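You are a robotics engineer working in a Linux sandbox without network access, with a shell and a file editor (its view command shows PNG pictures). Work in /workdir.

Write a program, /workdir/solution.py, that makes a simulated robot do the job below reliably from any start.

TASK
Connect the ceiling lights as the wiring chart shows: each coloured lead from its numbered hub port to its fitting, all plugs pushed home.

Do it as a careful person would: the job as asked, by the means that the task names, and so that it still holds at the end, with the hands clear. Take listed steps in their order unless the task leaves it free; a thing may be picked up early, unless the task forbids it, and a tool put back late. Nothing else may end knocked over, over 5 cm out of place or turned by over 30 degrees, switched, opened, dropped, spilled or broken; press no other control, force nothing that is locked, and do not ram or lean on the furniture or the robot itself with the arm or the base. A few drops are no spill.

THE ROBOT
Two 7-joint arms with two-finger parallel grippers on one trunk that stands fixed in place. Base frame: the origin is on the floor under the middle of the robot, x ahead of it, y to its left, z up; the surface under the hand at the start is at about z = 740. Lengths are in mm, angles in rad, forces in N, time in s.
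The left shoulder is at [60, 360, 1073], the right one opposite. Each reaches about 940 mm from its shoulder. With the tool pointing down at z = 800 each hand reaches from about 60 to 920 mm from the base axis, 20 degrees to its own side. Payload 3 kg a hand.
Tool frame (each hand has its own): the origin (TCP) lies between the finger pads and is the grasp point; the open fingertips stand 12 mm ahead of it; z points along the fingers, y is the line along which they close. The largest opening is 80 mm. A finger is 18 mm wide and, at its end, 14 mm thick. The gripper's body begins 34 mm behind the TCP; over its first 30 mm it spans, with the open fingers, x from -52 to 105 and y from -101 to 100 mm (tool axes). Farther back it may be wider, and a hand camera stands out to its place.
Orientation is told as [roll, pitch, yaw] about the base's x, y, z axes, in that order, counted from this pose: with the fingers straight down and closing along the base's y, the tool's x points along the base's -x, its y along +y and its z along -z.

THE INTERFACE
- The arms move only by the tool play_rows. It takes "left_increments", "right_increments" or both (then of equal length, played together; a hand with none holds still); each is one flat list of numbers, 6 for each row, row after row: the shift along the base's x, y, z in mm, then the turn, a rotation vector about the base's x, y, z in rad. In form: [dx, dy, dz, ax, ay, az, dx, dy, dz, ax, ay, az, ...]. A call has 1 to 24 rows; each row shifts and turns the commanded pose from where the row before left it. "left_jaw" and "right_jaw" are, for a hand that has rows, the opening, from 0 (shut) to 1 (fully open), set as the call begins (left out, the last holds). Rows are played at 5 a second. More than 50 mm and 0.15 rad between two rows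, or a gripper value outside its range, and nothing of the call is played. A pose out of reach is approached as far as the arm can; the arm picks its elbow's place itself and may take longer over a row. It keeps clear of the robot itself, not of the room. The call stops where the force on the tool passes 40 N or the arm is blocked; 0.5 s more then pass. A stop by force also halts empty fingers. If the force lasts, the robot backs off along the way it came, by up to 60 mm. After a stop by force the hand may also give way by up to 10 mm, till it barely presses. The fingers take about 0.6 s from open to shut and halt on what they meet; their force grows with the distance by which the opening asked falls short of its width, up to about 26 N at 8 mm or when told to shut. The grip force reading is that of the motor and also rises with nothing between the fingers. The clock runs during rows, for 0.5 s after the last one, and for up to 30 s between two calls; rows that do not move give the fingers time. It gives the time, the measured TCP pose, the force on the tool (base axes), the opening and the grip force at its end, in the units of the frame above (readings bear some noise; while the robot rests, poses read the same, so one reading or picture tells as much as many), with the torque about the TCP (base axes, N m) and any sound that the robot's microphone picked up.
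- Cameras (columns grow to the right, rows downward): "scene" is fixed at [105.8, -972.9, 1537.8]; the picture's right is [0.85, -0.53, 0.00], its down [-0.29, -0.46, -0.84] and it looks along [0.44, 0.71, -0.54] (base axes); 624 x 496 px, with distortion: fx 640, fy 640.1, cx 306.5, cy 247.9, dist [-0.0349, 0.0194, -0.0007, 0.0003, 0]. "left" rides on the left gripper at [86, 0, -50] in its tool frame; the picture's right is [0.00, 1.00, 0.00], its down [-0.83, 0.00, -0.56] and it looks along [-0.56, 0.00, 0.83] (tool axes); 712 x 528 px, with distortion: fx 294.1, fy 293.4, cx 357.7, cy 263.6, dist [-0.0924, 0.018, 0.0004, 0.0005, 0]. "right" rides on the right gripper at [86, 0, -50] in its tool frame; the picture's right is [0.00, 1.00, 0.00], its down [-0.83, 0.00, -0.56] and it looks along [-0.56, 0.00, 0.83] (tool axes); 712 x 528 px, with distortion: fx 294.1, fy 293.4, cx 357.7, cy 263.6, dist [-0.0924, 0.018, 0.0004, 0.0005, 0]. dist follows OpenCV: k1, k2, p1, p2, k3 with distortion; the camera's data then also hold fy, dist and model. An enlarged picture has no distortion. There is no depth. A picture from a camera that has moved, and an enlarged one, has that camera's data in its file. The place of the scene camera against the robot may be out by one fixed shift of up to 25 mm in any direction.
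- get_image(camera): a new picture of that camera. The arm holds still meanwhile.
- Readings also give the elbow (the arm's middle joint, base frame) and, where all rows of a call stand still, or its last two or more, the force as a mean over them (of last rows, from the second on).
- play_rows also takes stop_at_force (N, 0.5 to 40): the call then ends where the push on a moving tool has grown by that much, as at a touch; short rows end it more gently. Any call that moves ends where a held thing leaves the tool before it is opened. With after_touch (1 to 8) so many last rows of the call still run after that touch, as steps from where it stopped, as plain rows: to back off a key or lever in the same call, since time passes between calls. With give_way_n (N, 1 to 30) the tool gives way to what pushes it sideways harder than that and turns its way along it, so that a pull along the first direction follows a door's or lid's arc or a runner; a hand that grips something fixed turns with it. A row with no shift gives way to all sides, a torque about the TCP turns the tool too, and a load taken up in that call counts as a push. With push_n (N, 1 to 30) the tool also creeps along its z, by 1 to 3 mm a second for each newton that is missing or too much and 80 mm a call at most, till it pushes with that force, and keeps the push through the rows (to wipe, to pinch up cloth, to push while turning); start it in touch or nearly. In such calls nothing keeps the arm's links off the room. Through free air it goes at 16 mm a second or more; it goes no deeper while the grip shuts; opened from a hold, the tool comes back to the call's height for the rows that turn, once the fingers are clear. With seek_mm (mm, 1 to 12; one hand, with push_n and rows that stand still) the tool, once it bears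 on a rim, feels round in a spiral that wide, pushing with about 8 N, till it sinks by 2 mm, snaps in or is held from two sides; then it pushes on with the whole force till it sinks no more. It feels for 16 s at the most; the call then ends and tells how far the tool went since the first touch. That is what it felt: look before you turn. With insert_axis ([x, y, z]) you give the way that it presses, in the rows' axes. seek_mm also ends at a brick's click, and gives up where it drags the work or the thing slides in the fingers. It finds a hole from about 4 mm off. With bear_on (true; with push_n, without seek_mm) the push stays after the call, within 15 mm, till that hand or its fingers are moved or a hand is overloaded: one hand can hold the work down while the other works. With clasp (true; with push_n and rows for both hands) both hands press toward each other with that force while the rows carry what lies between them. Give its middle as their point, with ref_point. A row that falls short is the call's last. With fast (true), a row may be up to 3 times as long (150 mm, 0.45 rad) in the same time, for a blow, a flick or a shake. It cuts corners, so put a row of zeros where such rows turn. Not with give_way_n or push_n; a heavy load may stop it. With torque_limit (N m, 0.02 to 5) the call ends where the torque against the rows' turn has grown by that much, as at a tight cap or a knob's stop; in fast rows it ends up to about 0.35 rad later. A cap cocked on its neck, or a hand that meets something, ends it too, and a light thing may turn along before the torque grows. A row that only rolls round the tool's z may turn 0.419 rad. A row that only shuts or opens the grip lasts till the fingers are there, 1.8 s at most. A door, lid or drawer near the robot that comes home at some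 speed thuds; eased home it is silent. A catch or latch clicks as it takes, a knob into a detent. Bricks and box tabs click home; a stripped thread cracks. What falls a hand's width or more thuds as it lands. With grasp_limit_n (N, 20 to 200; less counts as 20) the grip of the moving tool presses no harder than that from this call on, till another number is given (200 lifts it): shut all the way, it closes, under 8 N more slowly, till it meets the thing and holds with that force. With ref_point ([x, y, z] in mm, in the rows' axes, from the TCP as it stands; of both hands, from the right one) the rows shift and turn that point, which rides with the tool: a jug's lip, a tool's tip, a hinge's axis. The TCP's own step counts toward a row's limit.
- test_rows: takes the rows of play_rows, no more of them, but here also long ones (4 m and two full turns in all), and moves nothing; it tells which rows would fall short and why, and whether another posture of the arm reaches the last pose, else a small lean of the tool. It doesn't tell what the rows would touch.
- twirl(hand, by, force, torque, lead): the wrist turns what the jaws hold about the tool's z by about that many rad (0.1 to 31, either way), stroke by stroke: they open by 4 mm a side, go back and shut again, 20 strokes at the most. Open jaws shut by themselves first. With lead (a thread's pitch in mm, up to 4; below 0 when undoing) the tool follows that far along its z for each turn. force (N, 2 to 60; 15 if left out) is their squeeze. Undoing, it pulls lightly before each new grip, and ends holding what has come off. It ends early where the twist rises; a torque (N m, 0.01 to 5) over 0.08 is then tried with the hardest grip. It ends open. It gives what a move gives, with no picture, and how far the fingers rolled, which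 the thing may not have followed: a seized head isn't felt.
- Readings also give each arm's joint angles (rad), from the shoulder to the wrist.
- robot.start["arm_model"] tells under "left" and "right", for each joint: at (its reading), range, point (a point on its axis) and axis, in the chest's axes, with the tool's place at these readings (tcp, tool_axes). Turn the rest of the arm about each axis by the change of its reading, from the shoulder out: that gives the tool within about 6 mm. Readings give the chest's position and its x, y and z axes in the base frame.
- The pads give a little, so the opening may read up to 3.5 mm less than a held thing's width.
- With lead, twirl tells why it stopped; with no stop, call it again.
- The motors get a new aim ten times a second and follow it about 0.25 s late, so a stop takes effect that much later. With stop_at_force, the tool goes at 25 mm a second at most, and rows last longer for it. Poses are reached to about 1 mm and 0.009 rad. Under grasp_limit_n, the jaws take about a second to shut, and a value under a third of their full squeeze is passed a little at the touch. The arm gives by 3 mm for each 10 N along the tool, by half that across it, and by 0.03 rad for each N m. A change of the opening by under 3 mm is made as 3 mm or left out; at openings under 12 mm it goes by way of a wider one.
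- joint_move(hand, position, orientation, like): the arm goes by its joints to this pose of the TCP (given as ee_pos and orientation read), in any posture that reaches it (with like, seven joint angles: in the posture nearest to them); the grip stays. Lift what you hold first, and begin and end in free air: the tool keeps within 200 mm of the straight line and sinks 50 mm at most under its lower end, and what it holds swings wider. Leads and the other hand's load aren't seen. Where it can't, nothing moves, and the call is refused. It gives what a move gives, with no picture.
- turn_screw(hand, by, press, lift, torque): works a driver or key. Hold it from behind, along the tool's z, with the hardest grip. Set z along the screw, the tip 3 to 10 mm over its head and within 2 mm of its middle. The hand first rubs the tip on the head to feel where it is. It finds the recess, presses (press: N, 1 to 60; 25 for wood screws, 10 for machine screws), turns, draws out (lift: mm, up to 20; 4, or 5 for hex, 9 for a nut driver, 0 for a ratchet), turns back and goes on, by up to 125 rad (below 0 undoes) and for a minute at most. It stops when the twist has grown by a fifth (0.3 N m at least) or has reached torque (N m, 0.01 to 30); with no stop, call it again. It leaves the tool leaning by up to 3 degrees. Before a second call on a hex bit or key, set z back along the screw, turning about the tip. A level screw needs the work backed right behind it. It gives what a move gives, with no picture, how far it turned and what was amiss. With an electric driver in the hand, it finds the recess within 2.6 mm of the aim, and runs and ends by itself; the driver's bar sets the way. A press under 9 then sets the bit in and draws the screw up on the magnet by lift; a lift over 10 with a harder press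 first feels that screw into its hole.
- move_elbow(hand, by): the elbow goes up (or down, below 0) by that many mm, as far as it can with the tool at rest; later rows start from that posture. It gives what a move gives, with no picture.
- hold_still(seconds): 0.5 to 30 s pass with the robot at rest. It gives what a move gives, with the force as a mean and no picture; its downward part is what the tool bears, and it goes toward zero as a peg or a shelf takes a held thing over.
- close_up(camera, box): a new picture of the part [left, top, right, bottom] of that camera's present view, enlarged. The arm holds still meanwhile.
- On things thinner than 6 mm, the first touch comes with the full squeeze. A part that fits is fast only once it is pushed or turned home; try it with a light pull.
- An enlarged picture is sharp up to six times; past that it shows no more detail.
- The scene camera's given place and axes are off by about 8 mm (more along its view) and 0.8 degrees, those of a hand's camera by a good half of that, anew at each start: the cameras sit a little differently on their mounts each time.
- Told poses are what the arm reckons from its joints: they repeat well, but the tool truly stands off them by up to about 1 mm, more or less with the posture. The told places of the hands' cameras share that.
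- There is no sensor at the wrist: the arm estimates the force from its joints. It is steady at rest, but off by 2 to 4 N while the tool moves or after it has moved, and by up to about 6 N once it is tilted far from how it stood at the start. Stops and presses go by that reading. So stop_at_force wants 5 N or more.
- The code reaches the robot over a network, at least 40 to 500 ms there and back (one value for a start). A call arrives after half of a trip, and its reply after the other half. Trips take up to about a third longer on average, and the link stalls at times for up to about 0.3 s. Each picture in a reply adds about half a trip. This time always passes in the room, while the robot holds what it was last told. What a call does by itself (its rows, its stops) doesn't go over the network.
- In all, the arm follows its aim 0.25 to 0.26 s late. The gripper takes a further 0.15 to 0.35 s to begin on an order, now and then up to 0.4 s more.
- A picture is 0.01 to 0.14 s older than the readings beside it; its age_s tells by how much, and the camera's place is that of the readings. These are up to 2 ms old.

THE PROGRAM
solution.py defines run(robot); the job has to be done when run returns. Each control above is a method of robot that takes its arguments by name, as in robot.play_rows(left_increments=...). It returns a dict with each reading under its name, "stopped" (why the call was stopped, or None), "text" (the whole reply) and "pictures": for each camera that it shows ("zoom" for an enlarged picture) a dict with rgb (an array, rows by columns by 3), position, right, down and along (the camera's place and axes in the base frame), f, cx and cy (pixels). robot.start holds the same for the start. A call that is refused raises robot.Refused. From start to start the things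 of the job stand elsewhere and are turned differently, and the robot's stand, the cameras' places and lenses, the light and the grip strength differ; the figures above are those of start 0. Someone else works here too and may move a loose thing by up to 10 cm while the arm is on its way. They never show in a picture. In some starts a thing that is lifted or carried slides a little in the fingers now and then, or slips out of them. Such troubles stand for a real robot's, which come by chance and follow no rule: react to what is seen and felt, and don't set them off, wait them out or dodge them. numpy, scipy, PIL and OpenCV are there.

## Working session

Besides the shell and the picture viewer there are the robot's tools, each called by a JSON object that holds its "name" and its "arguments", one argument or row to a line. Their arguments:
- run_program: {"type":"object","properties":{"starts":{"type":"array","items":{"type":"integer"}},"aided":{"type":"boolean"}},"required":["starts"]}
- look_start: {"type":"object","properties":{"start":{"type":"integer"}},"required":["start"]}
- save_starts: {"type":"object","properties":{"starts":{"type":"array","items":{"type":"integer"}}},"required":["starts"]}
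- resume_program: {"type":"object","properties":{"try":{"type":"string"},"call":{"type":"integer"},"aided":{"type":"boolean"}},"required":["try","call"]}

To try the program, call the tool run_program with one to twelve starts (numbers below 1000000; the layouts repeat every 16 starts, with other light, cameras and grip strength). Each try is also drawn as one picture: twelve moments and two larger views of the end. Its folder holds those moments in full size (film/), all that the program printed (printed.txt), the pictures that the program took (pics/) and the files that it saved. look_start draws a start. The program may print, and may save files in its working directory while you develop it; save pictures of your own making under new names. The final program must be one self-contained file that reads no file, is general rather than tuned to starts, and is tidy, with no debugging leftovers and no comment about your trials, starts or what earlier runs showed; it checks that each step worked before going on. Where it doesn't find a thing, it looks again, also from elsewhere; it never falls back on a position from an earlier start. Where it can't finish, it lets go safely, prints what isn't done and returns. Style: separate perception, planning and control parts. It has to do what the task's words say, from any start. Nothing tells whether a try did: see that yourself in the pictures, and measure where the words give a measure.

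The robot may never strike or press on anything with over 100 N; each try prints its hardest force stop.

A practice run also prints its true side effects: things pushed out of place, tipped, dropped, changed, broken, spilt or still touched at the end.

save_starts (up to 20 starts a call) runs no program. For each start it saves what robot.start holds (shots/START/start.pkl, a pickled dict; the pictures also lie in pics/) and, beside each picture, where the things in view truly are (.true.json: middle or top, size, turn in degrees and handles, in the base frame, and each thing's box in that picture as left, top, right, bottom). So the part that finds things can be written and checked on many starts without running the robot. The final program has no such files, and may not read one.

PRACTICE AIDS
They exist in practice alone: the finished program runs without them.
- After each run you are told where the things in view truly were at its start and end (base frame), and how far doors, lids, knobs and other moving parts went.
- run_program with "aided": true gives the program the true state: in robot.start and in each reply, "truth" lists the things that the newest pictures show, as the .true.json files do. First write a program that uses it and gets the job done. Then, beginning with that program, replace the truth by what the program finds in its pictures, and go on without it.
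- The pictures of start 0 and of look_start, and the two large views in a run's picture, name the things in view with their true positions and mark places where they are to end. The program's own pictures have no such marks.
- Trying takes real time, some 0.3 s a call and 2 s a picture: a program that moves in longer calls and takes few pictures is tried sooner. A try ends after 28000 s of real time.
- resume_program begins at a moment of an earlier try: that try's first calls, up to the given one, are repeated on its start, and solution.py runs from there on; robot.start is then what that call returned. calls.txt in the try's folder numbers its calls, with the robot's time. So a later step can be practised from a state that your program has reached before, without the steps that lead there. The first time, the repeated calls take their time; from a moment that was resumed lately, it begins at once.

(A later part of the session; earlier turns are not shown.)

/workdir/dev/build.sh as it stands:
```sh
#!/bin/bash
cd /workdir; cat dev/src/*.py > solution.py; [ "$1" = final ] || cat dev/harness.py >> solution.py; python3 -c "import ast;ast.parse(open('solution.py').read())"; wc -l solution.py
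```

{"name": "run_program", "arguments": {
  "starts": [5008,612,619,625,633,639],
  "aided": true
}}

```text
start 5008: the program ran to its end; ended at 922 s after 412 calls; force stops 0; side effects: none; picture: runs/052_start5008/film.png
truly, at the start (base frame, mm): white lead middle [679.0, -192.0, 744.0]; white plug middle [631.0, -46.0, 749.0], turned 29.0 degrees; white plug middle [580.0, -74.0, 749.0], turned 29.0 degrees; red lead middle [788.0, -453.0, 744.0]; red plug middle [647.0, -392.0, 749.0], turned 77.0 degrees; red plug middle [634.0, -449.0, 749.0], turned 77.0 degrees; blue lead middle [750.0, 412.0, 744.0]; blue plug middle [597.0, 415.0, 749.0], turned 100.0 degrees; blue plug middle [607.0, 358.0, 750.0], turned 100.0 degrees; black lead middle [586.0, 275.0, 744.0]; black plug middle [637.0, 130.0, 749.0], turned -149.0 degrees; black plug middle [687.0, 159.0, 749.0], turned -149.0 degrees
truly, at the end (base frame, mm): white lead middle [612.0, 127.0, 754.0]; white plug middle [761.0, 78.0, 770.0], turned -90.0 degrees; white plug middle [761.0, 182.0, 770.0], turned -90.0 degrees; red lead middle [626.0, 161.0, 759.0]; red plug middle [761.0, 26.0, 770.0], turned -90.0 degrees; red plug middle [761.0, 297.0, 770.0], turned -90.0 degrees; blue lead middle [628.0, -172.0, 756.0]; blue plug middle [761.0, -297.0, 770.0], turned -91.0 degrees; blue plug middle [761.0, -26.0, 770.0], turned -90.0 degrees; black lead middle [634.0, -174.0, 752.0]; black plug middle [761.0, -182.0, 770.0], turned -90.0 degrees; black plug middle [761.0, -78.0, 770.0], turned -91.0 degrees
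cpu 141 seated 8 troubles 0 ALL HOME

start 612: the program ran to its end; ended at 993 s after 428 calls; force stops 0; side effects: none; picture: runs/052_start612/film.png
truly, at the start (base frame, mm): white lead middle [733.0, -232.0, 744.0]; white plug middle [721.0, -75.0, 749.0], turned 24.0 degrees; white plug middle [668.0, -99.0, 749.0], turned 24.0 degrees; red lead middle [786.0, -589.0, 744.0]; red plug middle [684.0, -474.0, 749.0], turned 52.0 degrees; red plug middle [649.0, -520.0, 749.0], turned 52.0 degrees; blue lead middle [843.0, 335.0, 744.0]; blue plug middle [731.0, 436.0, 749.0], turned 54.0 degrees; blue plug middle [697.0, 389.0, 749.0], turned 54.0 degrees; black lead middle [679.0, 218.0, 744.0]; black plug middle [681.0, 64.0, 749.0], turned -168.0 degrees; black plug middle [738.0, 76.0, 749.0], turned -168.0 degrees
truly, at the end (base frame, mm): white lead middle [615.0, 104.0, 754.0]; white plug middle [761.0, 28.0, 770.0], turned -90.0 degrees; white plug middle [761.0, 132.0, 770.0], turned -90.0 degrees; red lead middle [626.0, 112.0, 758.0]; red plug middle [761.0, -24.0, 770.0], turned -90.0 degrees; red plug middle [761.0, 247.0, 770.0], turned -90.0 degrees; blue lead middle [626.0, -213.0, 759.0]; blue plug middle [761.0, -347.0, 770.0], turned -91.0 degrees; blue plug middle [761.0, -76.0, 770.0], turned -90.0 degrees; black lead middle [612.0, -185.0, 754.0]; black plug middle [761.0, -232.0, 770.0], turned -90.0 degrees; black plug middle [761.0, -128.0, 770.0], turned -89.0 degrees
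cpu 151 seated 8 troubles 1 ALL HOME

start 619: the program ran to its end; ended at 900 s after 429 calls; force stops 0; side effects: none; picture: runs/052_start619/film.png
truly, at the start (base frame, mm): white lead middle [708.0, -300.0, 744.0]; white plug middle [664.0, -152.0, 749.0], turned 27.0 degrees; white plug middle [613.0, -179.0, 749.0], turned 27.0 degrees; red lead middle [744.0, -567.0, 744.0]; red plug middle [626.0, -468.0, 749.0], turned 61.0 degrees; red plug middle [597.0, -518.0, 749.0], turned 61.0 degrees; blue lead middle [837.0, 400.0, 744.0]; blue plug middle [684.0, 401.0, 749.0], turned 100.0 degrees; blue plug middle [694.0, 344.0, 749.0], turned 100.0 degrees; black lead middle [687.0, 241.0, 744.0]; black plug middle [685.0, 107.0, 749.0], turned 169.0 degrees; black plug middle [742.0, 96.0, 749.0], turned 169.0 degrees
truly, at the end (base frame, mm): white lead middle [612.0, 77.0, 753.0]; white plug middle [761.0, 28.0, 770.0], turned -89.0 degrees; white plug middle [761.0, 132.0, 770.0], turned -90.0 degrees; red lead middle [626.0, 111.0, 758.0]; red plug middle [761.0, -24.0, 769.0], turned -90.0 degrees; red plug middle [761.0, 247.0, 770.0], turned -90.0 degrees; blue lead middle [631.0, -231.0, 755.0]; blue plug middle [761.0, -347.0, 770.0], turned -90.0 degrees; blue plug middle [761.0, -76.0, 770.0], turned -89.0 degrees; black lead middle [642.0, -236.0, 751.0]; black plug middle [761.0, -232.0, 770.0], turned -90.0 degrees; black plug middle [761.0, -128.0, 769.0], turned -90.0 degrees
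cpu 145 seated 8 troubles 0 ALL HOME

start 625: the program ran to its end; ended at 1093 s after 458 calls; force stops 0; side effects: none; picture: runs/052_start625/film.png
truly, at the start (base frame, mm): white lead middle [677.0, -289.0, 744.0]; white plug middle [694.0, -136.0, 749.0], turned 31.0 degrees; white plug middle [645.0, -166.0, 749.0], turned 32.0 degrees; red lead middle [843.0, -299.0, 785.0]; red plug middle [716.0, -315.0, 749.0], turned 109.0 degrees; red plug middle [735.0, -369.0, 749.0], turned 109.0 degrees; blue lead middle [842.0, 385.0, 744.0]; blue plug middle [716.0, 363.0, 749.0], turned 89.0 degrees; blue plug middle [715.0, 305.0, 749.0], turned 89.0 degrees; black lead middle [705.0, 142.0, 744.0]; black plug middle [678.0, -10.0, 749.0], turned -179.0 degrees; black plug middle [736.0, -9.0, 749.0], turned -179.0 degrees
truly, at the end (base frame, mm): white lead middle [626.0, 175.0, 755.0]; white plug middle [761.0, 78.0, 770.0], turned -90.0 degrees; white plug middle [761.0, 182.0, 770.0], turned -90.0 degrees; red lead middle [641.0, 161.0, 786.0]; red plug middle [761.0, 26.0, 769.0], turned -90.0 degrees; red plug middle [761.0, 297.0, 770.0], turned -90.0 degrees; blue lead middle [638.0, -178.0, 760.0]; blue plug middle [761.0, -297.0, 770.0], turned -90.0 degrees; blue plug middle [761.0, -26.0, 770.0], turned -90.0 degrees; black lead middle [612.0, -127.0, 753.0]; black plug middle [761.0, -182.0, 770.0], turned -90.0 degrees; black plug middle [761.0, -78.0, 770.0], turned -90.0 degrees
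cpu 168 seated 8 troubles 0 ALL HOME

start 633: the program ran to its end; ended at 1051 s after 433 calls; force stops 0; side effects: none; picture: runs/052_start633/film.png
truly, at the start (base frame, mm): white lead middle [660.0, -302.0, 744.0]; white plug middle [668.0, -144.0, 749.0], turned 21.0 degrees; white plug middle [614.0, -165.0, 749.0], turned 21.0 degrees; red lead middle [846.0, -401.0, 744.0]; red plug middle [726.0, -308.0, 749.0], turned 77.0 degrees; red plug middle [716.0, -365.0, 749.0], turned 79.0 degrees; blue lead middle [795.0, 373.0, 744.0]; blue plug middle [674.0, 417.0, 749.0], turned 55.0 degrees; blue plug middle [640.0, 370.0, 749.0], turned 55.0 degrees; black lead middle [621.0, 253.0, 744.0]; black plug middle [669.0, 107.0, 749.0], turned -151.0 degrees; black plug middle [720.0, 135.0, 749.0], turned -151.0 degrees
truly, at the end (base frame, mm): white lead middle [618.0, 161.0, 754.0]; white plug middle [761.0, 78.0, 770.0], turned -90.0 degrees; white plug middle [761.0, 182.0, 770.0], turned -90.0 degrees; red lead middle [633.0, 174.0, 758.0]; red plug middle [761.0, 26.0, 770.0], turned -90.0 degrees; red plug middle [761.0, 297.0, 770.0], turned -90.0 degrees; blue lead middle [631.0, -174.0, 758.0]; blue plug middle [761.0, -297.0, 770.0], turned -90.0 degrees; blue plug middle [761.0, -26.0, 770.0], turned -90.0 degrees; black lead middle [612.0, -126.0, 753.0]; black plug middle [761.0, -182.0, 770.0], turned -90.0 degrees; black plug middle [761.0, -78.0, 770.0], turned -90.0 degrees
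cpu 170 seated 8 troubles 0 ALL HOME

start 639: the program ran to its end; ended at 892 s after 407 calls; force stops 0; side effects: none; picture: runs/052_start639/film.png
truly, at the start (base frame, mm): white lead middle [749.0, -217.0, 744.0]; white plug middle [744.0, -60.0, 749.0], turned 37.0 degrees; white plug middle [698.0, -96.0, 749.0], turned 38.0 degrees; red lead middle [844.0, -371.0, 744.0]; red plug middle [691.0, -407.0, 749.0], turned 128.0 degrees; red plug middle [727.0, -453.0, 749.0], turned 128.0 degrees; blue lead middle [812.0, 375.0, 744.0]; blue plug middle [684.0, 428.0, 749.0], turned 60.0 degrees; blue plug middle [655.0, 378.0, 749.0], turned 60.0 degrees; black lead middle [640.0, 262.0, 744.0]; black plug middle [592.0, 117.0, 749.0], turned 175.0 degrees; black plug middle [650.0, 112.0, 749.0], turned 175.0 degrees
truly, at the end (base frame, mm): white lead middle [635.0, 180.0, 760.0]; white plug middle [761.0, 78.0, 770.0], turned -89.0 degrees; white plug middle [761.0, 182.0, 770.0], turned -90.0 degrees; red lead middle [631.0, 183.0, 777.0]; red plug middle [761.0, 26.0, 770.0], turned -90.0 degrees; red plug middle [761.0, 297.0, 770.0], turned -90.0 degrees; blue lead middle [630.0, -173.0, 757.0]; blue plug middle [761.0, -297.0, 770.0], turned -90.0 degrees; blue plug middle [761.0, -26.0, 770.0], turned -90.0 degrees; black lead middle [614.0, -121.0, 753.0]; black plug middle [761.0, -182.0, 770.0], turned -90.0 degrees; black plug middle [761.0, -78.0, 770.0], turned -90.0 degrees
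cpu 134 seated 8 troubles 0 ALL HOME
```

```bash
cd /workdir; python dev/slides.py '052_*'; for r in runs/052_*; do echo "== $r slides $(grep -c ' slide ' $r/lines.txt)"; grep -E ': |NOSNAP|UNWIND|PRESS' $r/lines.txt | grep -v REACH | cut -c1-140; done; head -7 runs/052_start5008/lines.txt
```

```text
052_* 57 miss pct 50/80/95 [1.  1.4 3. ] Fz pct 0/10/50/90/100 [2.2 3.  5.1 6.5 6.9]
  worst [(7, 41, 6.5, 0.0, '052_start639', 63), (4, 26, 5.8, 0.0, '052_start625', 334), (3, 62, 4.1, 0.0, '052_start625', 46), (3, 26, 5.0, 0.0, '052_start639', 36)]
== runs/052_start5008 slides 8
== runs/052_start612 slides 10
[272 668s] Plugging in the black lead: the right arm was stopped in row 4 (right hand): the held thing left the tool; the commanded pose is 
== runs/052_start619 slides 9
== runs/052_start625 slides 12
== runs/052_start633 slides 9
== runs/052_start639 slides 9
[35 76s] slide white [584.3, -80.1, 770.1, 0.5, 0.0] [24. 13.]
[45 101s] carry white x2 [621.2, -59.8, 756.1, -1.1, -0.0] [25. 32.]
[63 144s] slide black [684.2, 164.7, 770.1, 0.5, 0.0] [-23. -13.]
[72 163s] carry black x2 [648.2, 143.1, 756.1, 2.0, -0.0] [  -2. -336.]
[90 210s] carry white x2 [649.9, -29.0, 756.1, -3.1, -0.0] [ -4. 221.]
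[109 257s] slide blue [614.7, 353.3, 770.1, 0.0, 0.0] [-5. 26.]
[118 276s] carry blue x2 [606.8, 400.4, 756.1, -3.0, 0.0] [  39. -318.]
```

```bash
cd /workdir; cp -r dev/src dev/src_v9; dev/build.sh final; cp solution.py dev/solution_final_v9.py; md5sum solution.py; grep -c 'harness\|Spy\|truth' solution.py; sed -n '/    def slide(self/,/^    def pick/p' solution.py
```

```text
1566 solution.py
31f91f581a3683b737e521ac0a3eec20  solution.py
0
    def slide(self, lead, moves):
        """Press the shut fingertips on a plug and slide it over the table."""
        lead.hindered = False
        if not moves:
            raise Trouble("there is no way to slide the plug")
        move, arm = self.feasible(moves)
        self.travel(arm, raised(move.start, HOVER_HEIGHT), opening=0.0)
        arm.go(raised(move.start, 30), step=20.0, within=1.5)
        if arm.feel(raised(move.start, -6), force=6, step=2.0) < 2:
            raise Trouble("the plug was not under the fingertips")
        rows = arm.rows_through([arm.spot + move.end - move.start], 7.0, 0.1)
        arm.play([np.r_[-SLIDE_PRESS * UP, 0, 0, 0], np.zeros(6)] + rows)
        arm.play(arm.rows_through([raised(arm.spot, 20)], 5.0, 0.1))

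    def pick(self, arm, lead, plugs, move):
```

{"name": "run_program", "arguments": {
  "starts": [7000,7001,7002,7003,7004,7005,7006,7007]
}}

```text
start 7000: the program ran to its end; ended at 1107 s after 461 calls; force stops 0; side effects: none; picture: runs/053_start7000/film.png
truly, at the start (base frame, mm): white lead middle [649.0, -277.0, 744.0]; white plug middle [730.0, -146.0, 749.0], turned -21.0 degrees; white plug middle [676.0, -125.0, 749.0], turned -21.0 degrees; red lead middle [816.0, -422.0, 744.0]; red plug middle [664.0, -401.0, 749.0], turned 93.0 degrees; red plug middle [667.0, -459.0, 749.0], turned 93.0 degrees; blue lead middle [825.0, 431.0, 744.0]; blue plug middle [673.0, 418.0, 749.0], turned 106.0 degrees; blue plug middle [688.0, 362.0, 749.0], turned 106.0 degrees; black lead middle [589.0, 256.0, 744.0]; black plug middle [660.0, 119.0, 749.0], turned -142.0 degrees; black plug middle [706.0, 155.0, 749.0], turned -142.0 degrees
truly, at the end (base frame, mm): white lead middle [612.0, 127.0, 753.0]; white plug middle [761.0, 78.0, 770.0], turned -90.0 degrees; white plug middle [761.0, 182.0, 770.0], turned -90.0 degrees; red lead middle [626.0, 161.0, 758.0]; red plug middle [761.0, 26.0, 770.0], turned -90.0 degrees; red plug middle [761.0, 297.0, 770.0], turned -90.0 degrees; blue lead middle [626.0, -161.0, 758.0]; blue plug middle [761.0, -297.0, 770.0], turned -90.0 degrees; blue plug middle [761.0, -26.0, 770.0], turned -89.0 degrees; black lead middle [612.0, -128.0, 754.0]; black plug middle [761.0, -182.0, 770.0], turned -90.0 degrees; black plug middle [761.0, -78.0, 770.0], turned -90.0 degrees
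Plugging in the white lead: the left arm was stopped in row 4 (left hand): the held thing left the tool; the commanded pose is now the measured one
Plugging in the white lead: the left arm was stopped in row 4 (left hand): the held thing left the tool; the commanded pose is now the measured one
Plugging in the blue lead: the right arm was stopped in row 8 (right hand): the held thing left the tool; the commanded pose is now the measured one
All leads are connected.

start 7001: the program ran to its end; ended at 1078 s after 442 calls; force stops 0; side effects: none; picture: runs/053_start7001/film.png
truly, at the start (base frame, mm): white lead middle [660.0, -302.0, 744.0]; white plug middle [668.0, -144.0, 749.0], turned 21.0 degrees; white plug middle [614.0, -165.0, 749.0], turned 21.0 degrees; red lead middle [846.0, -401.0, 744.0]; red plug middle [726.0, -308.0, 749.0], turned 77.0 degrees; red plug middle [716.0, -365.0, 749.0], turned 79.0 degrees; blue lead middle [795.0, 373.0, 744.0]; blue plug middle [674.0, 417.0, 749.0], turned 55.0 degrees; blue plug middle [640.0, 370.0, 749.0], turned 55.0 degrees; black lead middle [621.0, 253.0, 744.0]; black plug middle [669.0, 107.0, 749.0], turned -151.0 degrees; black plug middle [720.0, 135.0, 749.0], turned -151.0 degrees
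truly, at the end (base frame, mm): white lead middle [618.0, 160.0, 753.0]; white plug middle [761.0, 78.0, 770.0], turned -90.0 degrees; white plug middle [761.0, 182.0, 770.0], turned -90.0 degrees; red lead middle [633.0, 175.0, 758.0]; red plug middle [761.0, 26.0, 770.0], turned -90.0 degrees; red plug middle [761.0, 297.0, 770.0], turned -90.0 degrees; blue lead middle [631.0, -175.0, 757.0]; blue plug middle [761.0, -297.0, 770.0], turned -90.0 degrees; blue plug middle [761.0, -26.0, 770.0], turned -90.0 degrees; black lead middle [612.0, -127.0, 753.0]; black plug middle [761.0, -182.0, 770.0], turned -90.0 degrees; black plug middle [761.0, -78.0, 770.0], turned -90.0 degrees
Laying out the red lead: the right arm cannot get there
All leads are connected.

start 7002: the program ran to its end; ended at 1031 s after 450 calls; force stops 0; side effects: none; picture: runs/053_start7002/film.png
truly, at the start (base frame, mm): white lead middle [667.0, -258.0, 744.0]; white plug middle [727.0, -114.0, 749.0], turned -7.0 degrees; white plug middle [670.0, -107.0, 749.0], turned -7.0 degrees; red lead middle [798.0, -471.0, 744.0]; red plug middle [675.0, -380.0, 749.0], turned 64.0 degrees; red plug middle [650.0, -432.0, 749.0], turned 64.0 degrees; blue lead middle [799.0, 382.0, 745.0]; blue plug middle [711.0, 316.0, 749.0], turned 97.0 degrees; blue plug middle [718.0, 258.0, 749.0], turned 97.0 degrees; black lead middle [663.0, 251.0, 744.0]; black plug middle [611.0, 134.0, 749.0], turned 141.0 degrees; black plug middle [656.0, 97.0, 749.0], turned 141.0 degrees
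truly, at the end (base frame, mm): white lead middle [614.0, 150.0, 753.0]; white plug middle [761.0, 78.0, 770.0], turned -90.0 degrees; white plug middle [761.0, 182.0, 770.0], turned -90.0 degrees; red lead middle [626.0, 161.0, 758.0]; red plug middle [761.0, 26.0, 770.0], turned -90.0 degrees; red plug middle [761.0, 297.0, 770.0], turned -90.0 degrees; blue lead middle [641.0, -187.0, 761.0]; blue plug middle [761.0, -296.0, 770.0], turned -92.0 degrees; blue plug middle [761.0, -26.0, 770.0], turned -90.0 degrees; black lead middle [626.0, -175.0, 753.0]; black plug middle [761.0, -182.0, 770.0], turned -90.0 degrees; black plug middle [761.0, -78.0, 770.0], turned -90.0 degrees
All leads are connected.

start 7003: the program ran to its end; ended at 951 s after 447 calls; force stops 0; side effects: none; picture: runs/053_start7003/film.png
truly, at the start (base frame, mm): white lead middle [708.0, -300.0, 744.0]; white plug middle [664.0, -152.0, 749.0], turned 27.0 degrees; white plug middle [613.0, -179.0, 749.0], turned 27.0 degrees; red lead middle [744.0, -567.0, 744.0]; red plug middle [626.0, -468.0, 749.0], turned 61.0 degrees; red plug middle [597.0, -518.0, 749.0], turned 61.0 degrees; blue lead middle [837.0, 400.0, 744.0]; blue plug middle [684.0, 401.0, 749.0], turned 100.0 degrees; blue plug middle [694.0, 344.0, 749.0], turned 100.0 degrees; black lead middle [687.0, 241.0, 744.0]; black plug middle [685.0, 107.0, 749.0], turned 169.0 degrees; black plug middle [742.0, 96.0, 749.0], turned 169.0 degrees
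truly, at the end (base frame, mm): white lead middle [612.0, 77.0, 754.0]; white plug middle [761.0, 28.0, 770.0], turned -90.0 degrees; white plug middle [761.0, 132.0, 771.0], turned -90.0 degrees; red lead middle [626.0, 111.0, 758.0]; red plug middle [761.0, -24.0, 770.0], turned -90.0 degrees; red plug middle [761.0, 247.0, 770.0], turned -90.0 degrees; blue lead middle [626.0, -212.0, 756.0]; blue plug middle [761.0, -347.0, 770.0], turned -90.0 degrees; blue plug middle [761.0, -77.0, 770.0], turned -88.0 degrees; black lead middle [628.0, -229.0, 754.0]; black plug middle [761.0, -232.0, 770.0], turned -90.0 degrees; black plug middle [760.0, -128.0, 770.0], turned -89.0 degrees
Plugging in the red lead: neither arm can make the move
All leads are connected.

start 7004: the program ran to its end; ended at 1017 s after 426 calls; force stops 0; side effects: none; picture: runs/053_start7004/film.png
truly, at the start (base frame, mm): white lead middle [608.0, -251.0, 744.0]; white plug middle [707.0, -133.0, 749.0], turned -29.0 degrees; white plug middle [656.0, -104.0, 749.0], turned -29.0 degrees; red lead middle [797.0, -463.0, 744.0]; red plug middle [643.0, -465.0, 749.0], turned 102.0 degrees; red plug middle [655.0, -522.0, 749.0], turned 102.0 degrees; blue lead middle [743.0, 339.0, 744.0]; blue plug middle [596.0, 373.0, 749.0], turned 83.0 degrees; blue plug middle [590.0, 315.0, 749.0], turned 83.0 degrees; black lead middle [627.0, 185.0, 744.0]; black plug middle [691.0, 45.0, 749.0], turned -145.0 degrees; black plug middle [738.0, 78.0, 749.0], turned -145.0 degrees
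truly, at the end (base frame, mm): white lead middle [612.0, 86.0, 753.0]; white plug middle [761.0, 28.0, 770.0], turned -90.0 degrees; white plug middle [761.0, 132.0, 770.0], turned -90.0 degrees; red lead middle [626.0, 111.0, 759.0]; red plug middle [761.0, -24.0, 770.0], turned -90.0 degrees; red plug middle [761.0, 247.0, 770.0], turned -90.0 degrees; blue lead middle [627.0, -213.0, 759.0]; blue plug middle [761.0, -347.0, 770.0], turned -90.0 degrees; blue plug middle [761.0, -76.0, 770.0], turned -90.0 degrees; black lead middle [612.0, -179.0, 754.0]; black plug middle [761.0, -232.0, 770.0], turned -90.0 degrees; black plug middle [761.0, -128.0, 770.0], turned -90.0 degrees
All leads are connected.

start 7005: the program ran to its end; ended at 904 s after 423 calls; force stops 0; side effects: none; picture: runs/053_start7005/film.png
truly, at the start (base frame, mm): white lead middle [695.0, -292.0, 744.0]; white plug middle [647.0, -145.0, 749.0], turned 29.0 degrees; white plug middle [596.0, -173.0, 749.0], turned 29.0 degrees; red lead middle [801.0, -554.0, 744.0]; red plug middle [656.0, -504.0, 749.0], turned 82.0 degrees; red plug middle [648.0, -561.0, 749.0], turned 82.0 degrees; blue lead middle [803.0, 355.0, 744.0]; blue plug middle [649.0, 347.0, 749.0], turned 104.0 degrees; blue plug middle [663.0, 290.0, 749.0], turned 104.0 degrees; black lead middle [652.0, 184.0, 744.0]; black plug middle [648.0, 36.0, 749.0], turned -170.0 degrees; black plug middle [705.0, 46.0, 749.0], turned -170.0 degrees
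truly, at the end (base frame, mm): white lead middle [612.0, 28.0, 754.0]; white plug middle [761.0, -22.0, 770.0], turned -91.0 degrees; white plug middle [761.0, 82.0, 770.0], turned -90.0 degrees; red lead middle [626.0, 61.0, 758.0]; red plug middle [761.0, -74.0, 770.0], turned -90.0 degrees; red plug middle [761.0, 197.0, 770.0], turned -89.0 degrees; blue lead middle [627.0, -268.0, 757.0]; blue plug middle [761.0, -397.0, 770.0], turned -90.0 degrees; blue plug middle [761.0, -126.0, 770.0], turned -90.0 degrees; black lead middle [628.0, -257.0, 756.0]; black plug middle [761.0, -282.0, 771.0], turned -90.0 degrees; black plug middle [761.0, -178.0, 770.0], turned -90.0 degrees
All leads are connected.

start 7006: the program ran to its end; ended at 942 s after 414 calls; force stops 0; side effects: none; picture: runs/053_start7006/film.png
truly, at the start (base frame, mm): white lead middle [592.0, -211.0, 744.0]; white plug middle [696.0, -97.0, 749.0], turned -31.0 degrees; white plug middle [646.0, -66.0, 749.0], turned -31.0 degrees; red lead middle [788.0, -397.0, 744.0]; red plug middle [635.0, -371.0, 749.0], turned 94.0 degrees; red plug middle [639.0, -428.0, 749.0], turned 94.0 degrees; blue lead middle [732.0, 457.0, 744.0]; blue plug middle [585.0, 412.0, 749.0], turned 118.0 degrees; blue plug middle [613.0, 360.0, 749.0], turned 118.0 degrees; black lead middle [662.0, 174.0, 744.0]; black plug middle [648.0, 21.0, 749.0], turned -174.0 degrees; black plug middle [706.0, 26.0, 749.0], turned -174.0 degrees
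truly, at the end (base frame, mm): white lead middle [612.0, 139.0, 753.0]; white plug middle [761.0, 78.0, 770.0], turned -90.0 degrees; white plug middle [761.0, 182.0, 770.0], turned -90.0 degrees; red lead middle [626.0, 163.0, 758.0]; red plug middle [761.0, 26.0, 770.0], turned -90.0 degrees; red plug middle [761.0, 297.0, 770.0], turned -90.0 degrees; blue lead middle [627.0, -160.0, 758.0]; blue plug middle [761.0, -297.0, 770.0], turned -90.0 degrees; blue plug middle [761.0, -26.0, 770.0], turned -90.0 degrees; black lead middle [612.0, -128.0, 754.0]; black plug middle [761.0, -182.0, 770.0], turned -90.0 degrees; black plug middle [761.0, -78.0, 770.0], turned -90.0 degrees
All leads are connected.

start 7007: the program ran to its end; ended at 973 s after 433 calls; force stops 0; side effects: none; picture: runs/053_start7007/film.png
truly, at the start (base frame, mm): white lead middle [749.0, -217.0, 744.0]; white plug middle [744.0, -60.0, 749.0], turned 37.0 degrees; white plug middle [698.0, -96.0, 749.0], turned 38.0 degrees; red lead middle [844.0, -371.0, 744.0]; red plug middle [691.0, -407.0, 749.0], turned 128.0 degrees; red plug middle [727.0, -453.0, 749.0], turned 128.0 degrees; blue lead middle [812.0, 375.0, 744.0]; blue plug middle [684.0, 428.0, 749.0], turned 60.0 degrees; blue plug middle [655.0, 378.0, 749.0], turned 60.0 degrees; black lead middle [640.0, 262.0, 744.0]; black plug middle [592.0, 117.0, 749.0], turned 175.0 degrees; black plug middle [650.0, 112.0, 749.0], turned 175.0 degrees
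truly, at the end (base frame, mm): white lead middle [635.0, 181.0, 760.0]; white plug middle [761.0, 78.0, 770.0], turned -90.0 degrees; white plug middle [761.0, 182.0, 770.0], turned -90.0 degrees; red lead middle [631.0, 183.0, 776.0]; red plug middle [761.0, 26.0, 770.0], turned -90.0 degrees; red plug middle [761.0, 297.0, 770.0], turned -90.0 degrees; blue lead middle [630.0, -173.0, 758.0]; blue plug middle [761.0, -297.0, 770.0], turned -90.0 degrees; blue plug middle [761.0, -26.0, 770.0], turned -90.0 degrees; black lead middle [614.0, -130.0, 752.0]; black plug middle [761.0, -182.0, 769.0], turned -90.0 degrees; black plug middle [761.0, -78.0, 770.0], turned -90.0 degrees
Plugging in the blue lead: the right arm cannot get there
All leads are connected.
```

```bash
cd /workdir; md5sum solution.py; wc -l solution.py
```

```text
31f91f581a3683b737e521ac0a3eec20  solution.py
1566 solution.py
```

{"name": "run_program", "arguments": {
  "starts": [7008,7009,7010,7011,7012,7013,7014,7015]
}}

```text
start 7008: the program ran to its end; ended at 872 s after 417 calls; force stops 0; side effects: none; picture: runs/054_start7008/film.png
truly, at the start (base frame, mm): white lead middle [679.0, -192.0, 744.0]; white plug middle [631.0, -46.0, 749.0], turned 29.0 degrees; white plug middle [580.0, -74.0, 749.0], turned 29.0 degrees; red lead middle [788.0, -453.0, 744.0]; red plug middle [647.0, -392.0, 749.0], turned 77.0 degrees; red plug middle [634.0, -449.0, 749.0], turned 77.0 degrees; blue lead middle [750.0, 412.0, 744.0]; blue plug middle [597.0, 415.0, 749.0], turned 100.0 degrees; blue plug middle [607.0, 358.0, 750.0], turned 100.0 degrees; black lead middle [586.0, 275.0, 744.0]; black plug middle [637.0, 130.0, 749.0], turned -149.0 degrees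; black plug middle [687.0, 159.0, 749.0], turned -149.0 degrees
truly, at the end (base frame, mm): white lead middle [612.0, 127.0, 754.0]; white plug middle [761.0, 78.0, 770.0], turned -90.0 degrees; white plug middle [761.0, 182.0, 770.0], turned -90.0 degrees; red lead middle [626.0, 161.0, 759.0]; red plug middle [761.0, 26.0, 770.0], turned -91.0 degrees; red plug middle [761.0, 297.0, 770.0], turned -90.0 degrees; blue lead middle [626.0, -161.0, 758.0]; blue plug middle [761.0, -297.0, 770.0], turned -90.0 degrees; blue plug middle [761.0, -26.0, 770.0], turned -89.0 degrees; black lead middle [612.0, -128.0, 754.0]; black plug middle [761.0, -182.0, 770.0], turned -90.0 degrees; black plug middle [761.0, -78.0, 770.0], turned -90.0 degrees
All leads are connected.

start 7009: the program ran to its end; ended at 1165 s after 451 calls; force stops 1, the hardest at 40 N; side effects: none; picture: runs/054_start7009/film.png
truly, at the start (base frame, mm): white lead middle [677.0, -289.0, 744.0]; white plug middle [694.0, -136.0, 749.0], turned 31.0 degrees; white plug middle [645.0, -166.0, 749.0], turned 32.0 degrees; red lead middle [843.0, -299.0, 785.0]; red plug middle [716.0, -315.0, 749.0], turned 109.0 degrees; red plug middle [735.0, -369.0, 749.0], turned 109.0 degrees; blue lead middle [842.0, 385.0, 744.0]; blue plug middle [716.0, 363.0, 749.0], turned 89.0 degrees; blue plug middle [715.0, 305.0, 749.0], turned 89.0 degrees; black lead middle [705.0, 142.0, 744.0]; black plug middle [678.0, -10.0, 749.0], turned -179.0 degrees; black plug middle [736.0, -9.0, 749.0], turned -179.0 degrees
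truly, at the end (base frame, mm): white lead middle [626.0, 175.0, 755.0]; white plug middle [761.0, 78.0, 770.0], turned -90.0 degrees; white plug middle [761.0, 182.0, 770.0], turned -90.0 degrees; red lead middle [641.0, 161.0, 786.0]; red plug middle [761.0, 26.0, 769.0], turned -90.0 degrees; red plug middle [761.0, 297.0, 770.0], turned -90.0 degrees; blue lead middle [637.0, -178.0, 761.0]; blue plug middle [761.0, -297.0, 770.0], turned -91.0 degrees; blue plug middle [761.0, -26.0, 770.0], turned -90.0 degrees; black lead middle [612.0, -127.0, 753.0]; black plug middle [761.0, -182.0, 770.0], turned -90.0 degrees; black plug middle [761.0, -78.0, 770.0], turned -90.0 degrees
All leads are connected.

start 7010: the program ran to its end; ended at 858 s after 413 calls; force stops 0; side effects: none; picture: runs/054_start7010/film.png
truly, at the start (base frame, mm): white lead middle [550.0, -200.0, 743.0]; white plug middle [644.0, -78.0, 749.0], turned -27.0 degrees; white plug middle [592.0, -52.0, 749.0], turned -27.0 degrees; red lead middle [831.0, -429.0, 744.0]; red plug middle [678.0, -410.0, 749.0], turned 93.0 degrees; red plug middle [682.0, -467.0, 749.0], turned 93.0 degrees; blue lead middle [743.0, 433.0, 744.0]; blue plug middle [590.0, 434.0, 749.0], turned 100.0 degrees; blue plug middle [600.0, 377.0, 749.0], turned 101.0 degrees; black lead middle [649.0, 291.0, 744.0]; black plug middle [633.0, 140.0, 749.0], turned -162.0 degrees; black plug middle [688.0, 158.0, 749.0], turned -162.0 degrees
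truly, at the end (base frame, mm): white lead middle [612.0, 138.0, 753.0]; white plug middle [761.0, 78.0, 770.0], turned -91.0 degrees; white plug middle [761.0, 182.0, 770.0], turned -90.0 degrees; red lead middle [626.0, 163.0, 758.0]; red plug middle [761.0, 27.0, 770.0], turned -91.0 degrees; red plug middle [761.0, 297.0, 770.0], turned -90.0 degrees; blue lead middle [627.0, -160.0, 757.0]; blue plug middle [761.0, -297.0, 770.0], turned -90.0 degrees; blue plug middle [761.0, -26.0, 770.0], turned -90.0 degrees; black lead middle [621.0, -101.0, 753.0]; black plug middle [761.0, -182.0, 770.0], turned -91.0 degrees; black plug middle [761.0, -78.0, 770.0], turned -90.0 degrees
All leads are connected.

start 7011: the program ran to its end; ended at 992 s after 418 calls; force stops 0; side effects: none; picture: runs/054_start7011/film.png
truly, at the start (base frame, mm): white lead middle [690.0, -203.0, 744.0]; white plug middle [679.0, -49.0, 749.0], turned 15.0 degrees; white plug middle [623.0, -64.0, 749.0], turned 15.0 degrees; red lead middle [807.0, -378.0, 744.0]; red plug middle [651.0, -394.0, 749.0], turned 124.0 degrees; red plug middle [683.0, -442.0, 749.0], turned 124.0 degrees; blue lead middle [822.0, 483.0, 744.0]; blue plug middle [668.0, 476.0, 749.0], turned 103.0 degrees; blue plug middle [682.0, 420.0, 749.0], turned 103.0 degrees; black lead middle [569.0, 189.0, 744.0]; black plug middle [597.0, 37.0, 749.0], turned -159.0 degrees; black plug middle [651.0, 59.0, 749.0], turned -159.0 degrees
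truly, at the end (base frame, mm): white lead middle [612.0, 127.0, 754.0]; white plug middle [761.0, 78.0, 770.0], turned -90.0 degrees; white plug middle [761.0, 182.0, 770.0], turned -90.0 degrees; red lead middle [629.0, 174.0, 758.0]; red plug middle [761.0, 26.0, 771.0], turned -91.0 degrees; red plug middle [761.0, 297.0, 770.0], turned -90.0 degrees; blue lead middle [627.0, -160.0, 758.0]; blue plug middle [761.0, -297.0, 770.0], turned -90.0 degrees; blue plug middle [761.0, -26.0, 770.0], turned -90.0 degrees; black lead middle [612.0, -128.0, 754.0]; black plug middle [761.0, -182.0, 770.0], turned -90.0 degrees; black plug middle [761.0, -78.0, 770.0], turned -90.0 degrees
All leads are connected.

start 7012: the program ran to its end; ended at 907 s after 418 calls; force stops 0; side effects: none; picture: runs/054_start7012/film.png
truly, at the start (base frame, mm): white lead middle [733.0, -232.0, 744.0]; white plug middle [721.0, -75.0, 749.0], turned 24.0 degrees; white plug middle [668.0, -99.0, 749.0], turned 24.0 degrees; red lead middle [786.0, -589.0, 744.0]; red plug middle [684.0, -474.0, 749.0], turned 52.0 degrees; red plug middle [649.0, -520.0, 749.0], turned 52.0 degrees; blue lead middle [843.0, 335.0, 744.0]; blue plug middle [731.0, 436.0, 749.0], turned 54.0 degrees; blue plug middle [697.0, 389.0, 749.0], turned 54.0 degrees; black lead middle [679.0, 218.0, 744.0]; black plug middle [681.0, 64.0, 749.0], turned -168.0 degrees; black plug middle [738.0, 76.0, 749.0], turned -168.0 degrees
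truly, at the end (base frame, mm): white lead middle [616.0, 106.0, 754.0]; white plug middle [761.0, 28.0, 770.0], turned -90.0 degrees; white plug middle [761.0, 132.0, 770.0], turned -90.0 degrees; red lead middle [626.0, 112.0, 758.0]; red plug middle [761.0, -24.0, 770.0], turned -90.0 degrees; red plug middle [761.0, 247.0, 770.0], turned -90.0 degrees; blue lead middle [627.0, -214.0, 759.0]; blue plug middle [761.0, -347.0, 771.0], turned -91.0 degrees; blue plug middle [761.0, -76.0, 770.0], turned -90.0 degrees; black lead middle [612.0, -179.0, 754.0]; black plug middle [761.0, -232.0, 770.0], turned -90.0 degrees; black plug middle [761.0, -128.0, 770.0], turned -90.0 degrees
All leads are connected.

start 7013: the program ran to its end; ended at 848 s after 408 calls; force stops 0; side effects: none; picture: runs/054_start7013/film.png
truly, at the start (base frame, mm): white lead middle [654.0, -312.0, 744.0]; white plug middle [698.0, -162.0, 749.0], turned 0.0 degrees; white plug middle [640.0, -163.0, 749.0], turned 0.0 degrees; red lead middle [815.0, -484.0, 744.0]; red plug middle [672.0, -429.0, 749.0], turned 80.0 degrees; red plug middle [661.0, -486.0, 749.0], turned 80.0 degrees; blue lead middle [741.0, 472.0, 744.0]; blue plug middle [591.0, 439.0, 749.0], turned 113.0 degrees; blue plug middle [614.0, 385.0, 749.0], turned 113.0 degrees; black lead middle [642.0, 285.0, 744.0]; black plug middle [639.0, 134.0, 749.0], turned -164.0 degrees; black plug middle [694.0, 151.0, 749.0], turned -164.0 degrees
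truly, at the end (base frame, mm): white lead middle [613.0, 139.0, 753.0]; white plug middle [761.0, 78.0, 770.0], turned -90.0 degrees; white plug middle [761.0, 182.0, 770.0], turned -90.0 degrees; red lead middle [625.0, 162.0, 758.0]; red plug middle [761.0, 27.0, 770.0], turned -92.0 degrees; red plug middle [762.0, 297.0, 770.0], turned -90.0 degrees; blue lead middle [627.0, -160.0, 758.0]; blue plug middle [761.0, -297.0, 770.0], turned -90.0 degrees; blue plug middle [761.0, -26.0, 770.0], turned -90.0 degrees; black lead middle [617.0, -118.0, 753.0]; black plug middle [761.0, -182.0, 770.0], turned -90.0 degrees; black plug middle [761.0, -78.0, 770.0], turned -90.0 degrees
All leads are connected.

start 7014: the program ran to its end; ended at 996 s after 414 calls; force stops 0; side effects: none; picture: runs/054_start7014/film.png
truly, at the start (base frame, mm): white lead middle [648.0, -290.0, 744.0]; white plug middle [675.0, -139.0, 749.0], turned 1.0 degrees; white plug middle [617.0, -139.0, 749.0], turned 1.0 degrees; red lead middle [795.0, -510.0, 744.0]; red plug middle [653.0, -453.0, 749.0], turned 79.0 degrees; red plug middle [641.0, -510.0, 749.0], turned 79.0 degrees; blue lead middle [754.0, 327.0, 744.0]; blue plug middle [621.0, 364.0, 749.0], turned 67.0 degrees; blue plug middle [598.0, 311.0, 749.0], turned 67.0 degrees; black lead middle [596.0, 133.0, 744.0]; black plug middle [639.0, -15.0, 749.0], turned -153.0 degrees; black plug middle [691.0, 11.0, 749.0], turned -153.0 degrees; wiring chart middle [971.0, -79.0, 873.0], turned -86.0 degrees
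truly, at the end (base frame, mm): white lead middle [612.0, 77.0, 754.0]; white plug middle [761.0, 28.0, 770.0], turned -90.0 degrees; white plug middle [761.0, 132.0, 770.0], turned -90.0 degrees; red lead middle [626.0, 111.0, 758.0]; red plug middle [761.0, -24.0, 770.0], turned -90.0 degrees; red plug middle [761.0, 247.0, 770.0], turned -90.0 degrees; blue lead middle [629.0, -222.0, 758.0]; blue plug middle [761.0, -347.0, 770.0], turned -90.0 degrees; blue plug middle [761.0, -76.0, 770.0], turned -89.0 degrees; black lead middle [612.0, -176.0, 754.0]; black plug middle [761.0, -232.0, 770.0], turned -90.0 degrees; black plug middle [761.0, -128.0, 770.0], turned -90.0 degrees
All leads are connected.

start 7015: the program ran to its end; ended at 936 s after 445 calls; force stops 0; side effects: none; picture: runs/054_start7015/film.png
truly, at the start (base frame, mm): white lead middle [618.0, -297.0, 744.0]; white plug middle [667.0, -151.0, 749.0], turned -8.0 degrees; white plug middle [610.0, -143.0, 749.0], turned -8.0 degrees; red lead middle [780.0, -379.0, 744.0]; red plug middle [716.0, -250.0, 749.0], turned 85.0 degrees; red plug middle [711.0, -308.0, 749.0], turned 85.0 degrees; blue lead middle [783.0, 407.0, 744.0]; blue plug middle [644.0, 471.0, 749.0], turned 75.0 degrees; blue plug middle [629.0, 415.0, 749.0], turned 75.0 degrees; black lead middle [712.0, 164.0, 744.0]; black plug middle [639.0, 29.0, 749.0], turned 162.0 degrees; black plug middle [694.0, 11.0, 749.0], turned 162.0 degrees
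truly, at the end (base frame, mm): white lead middle [612.0, 128.0, 753.0]; white plug middle [761.0, 78.0, 770.0], turned -90.0 degrees; white plug middle [761.0, 182.0, 770.0], turned -90.0 degrees; red lead middle [643.0, 192.0, 759.0]; red plug middle [761.0, 26.0, 770.0], turned -90.0 degrees; red plug middle [760.0, 297.0, 770.0], turned -89.0 degrees; blue lead middle [627.0, -160.0, 759.0]; blue plug middle [761.0, -297.0, 770.0], turned -90.0 degrees; blue plug middle [761.0, -26.0, 770.0], turned -90.0 degrees; black lead middle [612.0, -128.0, 754.0]; black plug middle [761.0, -182.0, 770.0], turned -90.0 degrees; black plug middle [761.0, -78.0, 770.0], turned -90.0 degrees
All leads are connected.
```

```bash
cd /workdir; for d in runs/054_start70*; do echo "== $d"; cat $d/printed.txt; done; ls runs/054_start7009 | head; grep -n -i -E "stop|force" runs/054_start7009/calls.txt | grep -v stop_at_force | head -20
```

```text
== runs/054_start7008
All leads are connected.
== runs/054_start7009
All leads are connected.
== runs/054_start7010
All leads are connected.
== runs/054_start7011
All leads are connected.
== runs/054_start7012
All leads are connected.
== runs/054_start7013
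All leads are connected.
== runs/054_start7014
All leads are connected.
== runs/054_start7015
All leads are connected.
calls.txt
film
film.png
pics
printed.txt
solution.py
```

View /workdir/runs/054_start7009/film.png

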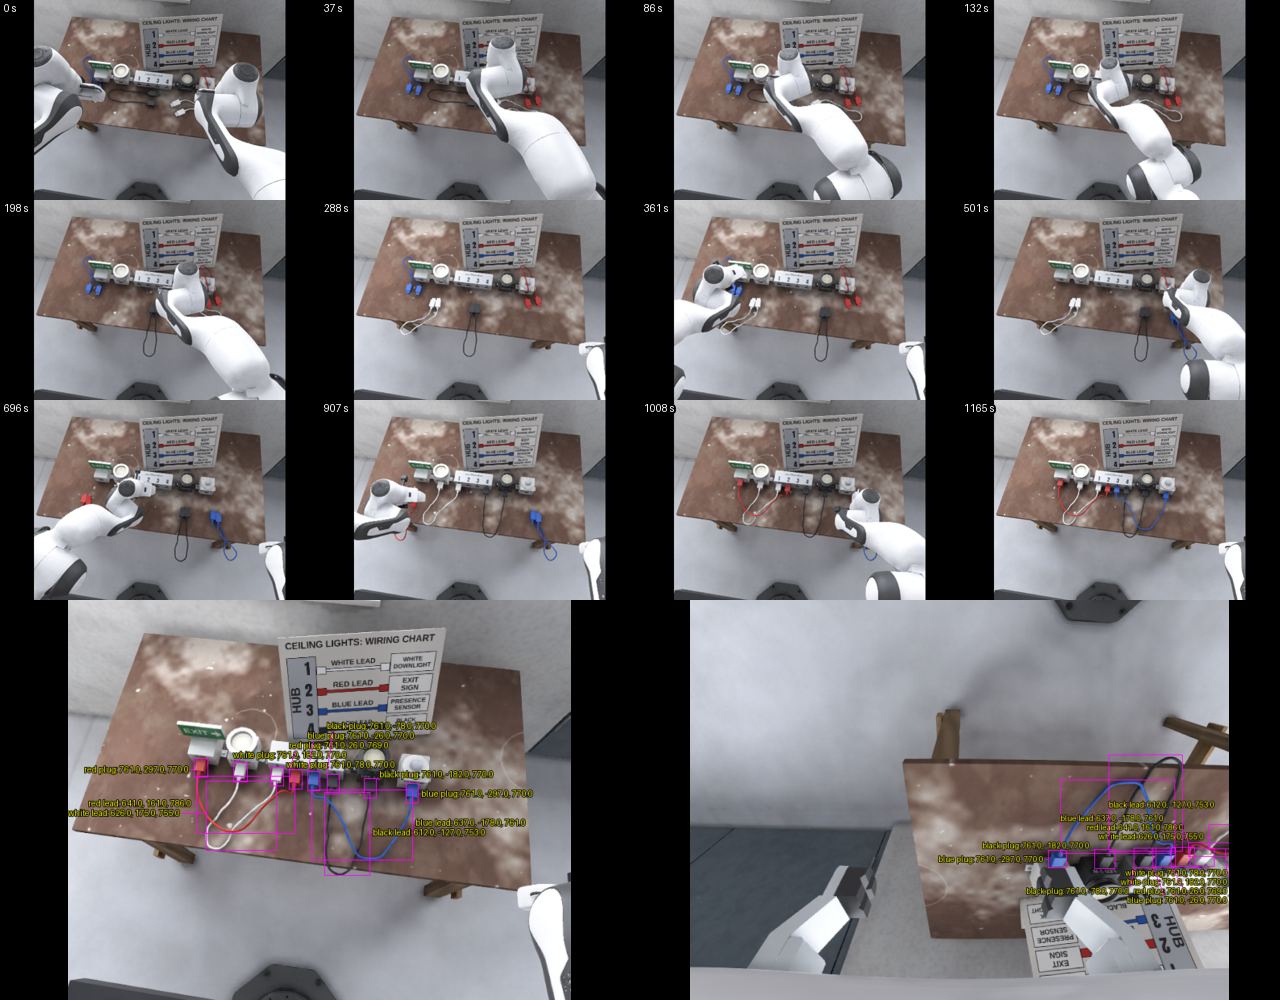

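```bash
cd /workdir; head -c 1500 runs/054_start7009/calls.txt; echo; awk '{print length($0)}' runs/054_start7009/calls.txt | sort -n | tail -1; grep -n -i -E "stopped|passes|40 N|block" runs/054_start7009/calls.txt | cut -c1-300 | head -40
```

```text
1 2.4 s play_rows
2 4.9 s play_rows
3 5.4 s get_image
4 8.5 s play_rows
5 9.0 s get_image
6 11.7 s play_rows
7 12.2 s get_image
8 14.8 s play_rows
9 15.3 s get_image
10 17.8 s play_rows
11 18.3 s get_image
12 20.9 s play_rows
13 21.5 s get_image
14 24.5 s play_rows
15 25.1 s get_image
16 30.4 s play_rows
17 32.9 s play_rows
18 33.4 s get_image
19 36.6 s play_rows
20 37.1 s get_image
21 40.0 s play_rows
22 40.4 s get_image
23 43.0 s play_rows
24 43.5 s get_image
25 46.2 s play_rows
26 46.7 s get_image
27 49.3 s play_rows
28 49.8 s get_image
29 53.0 s play_rows
30 53.5 s get_image
31 62.8 s play_rows
32 63.2 s get_image
33 63.9 s close_up
34 86.0 s play_rows
35 86.6 s get_image
36 96.8 s play_rows
37 97.3 s test_rows
38 101.4 s play_rows
39 103.0 s play_rows
40 107.6 s play_rows
41 110.1 s play_rows
42 111.8 s play_rows
43 113.9 s play_rows
44 115.5 s play_rows
45 116.0 s get_image
46 124.1 s play_rows
47 124.5 s test_rows
48 129.2 s play_rows
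49 131.5 s play_rows
50 136.3 s play_rows
51 139.5 s play_rows
52 141.3 s play_rows
53 143.6 s play_rows
54 145.0 s play_rows
55 145.5 s get_image
56 152.8 s play_rows
57 153.4 s test_rows
58 157.8 s play_rows
59 158.2 s get_image
60 160.5 s play_rows
61 163.5 s play_rows
62 169.5 s play_rows
63 171.7 s play_rows
64 176.3 s play_rows
65 178.5 s play_rows
66 182.3 s play_rows
67 184.2 s play_rows
68 185.6 s play_rows
69 187.8 s play_rows
70 189.7 s play_rows
71 194.5 s play_rows
72 197.8 s play_rows
73 198.2 s get_image
74 203.9 s test_row
22
```

```bash
cd /workdir; for d in runs/053_start70* runs/054_start70*; do echo "== $d $(wc -l < $d/calls.txt)"; cat $d/printed.txt | head -8; done
```

```text
== runs/053_start7000 461
Plugging in the white lead: the left arm was stopped in row 4 (left hand): the held thing left the tool; the commanded pose is now the measured one
Plugging in the white lead: the left arm was stopped in row 4 (left hand): the held thing left the tool; the commanded pose is now the measured one
Plugging in the blue lead: the right arm was stopped in row 8 (right hand): the held thing left the tool; the commanded pose is now the measured one
All leads are connected.
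== runs/053_start7001 442
Laying out the red lead: the right arm cannot get there
All leads are connected.
== runs/053_start7002 450
All leads are connected.
== runs/053_start7003 447
Plugging in the red lead: neither arm can make the move
All leads are connected.
== runs/053_start7004 426
All leads are connected.
== runs/053_start7005 423
All leads are connected.
== runs/053_start7006 414
All leads are connected.
== runs/053_start7007 433
Plugging in the blue lead: the right arm cannot get there
All leads are connected.
== runs/054_start7008 417
All leads are connected.
== runs/054_start7009 451
All leads are connected.
== runs/054_start7010 413
All leads are connected.
== runs/054_start7011 418
All leads are connected.
== runs/054_start7012 418
All leads are connected.
== runs/054_start7013 408
All leads are connected.
== runs/054_start7014 414
All leads are connected.
== runs/054_start7015 445
All leads are connected.
```

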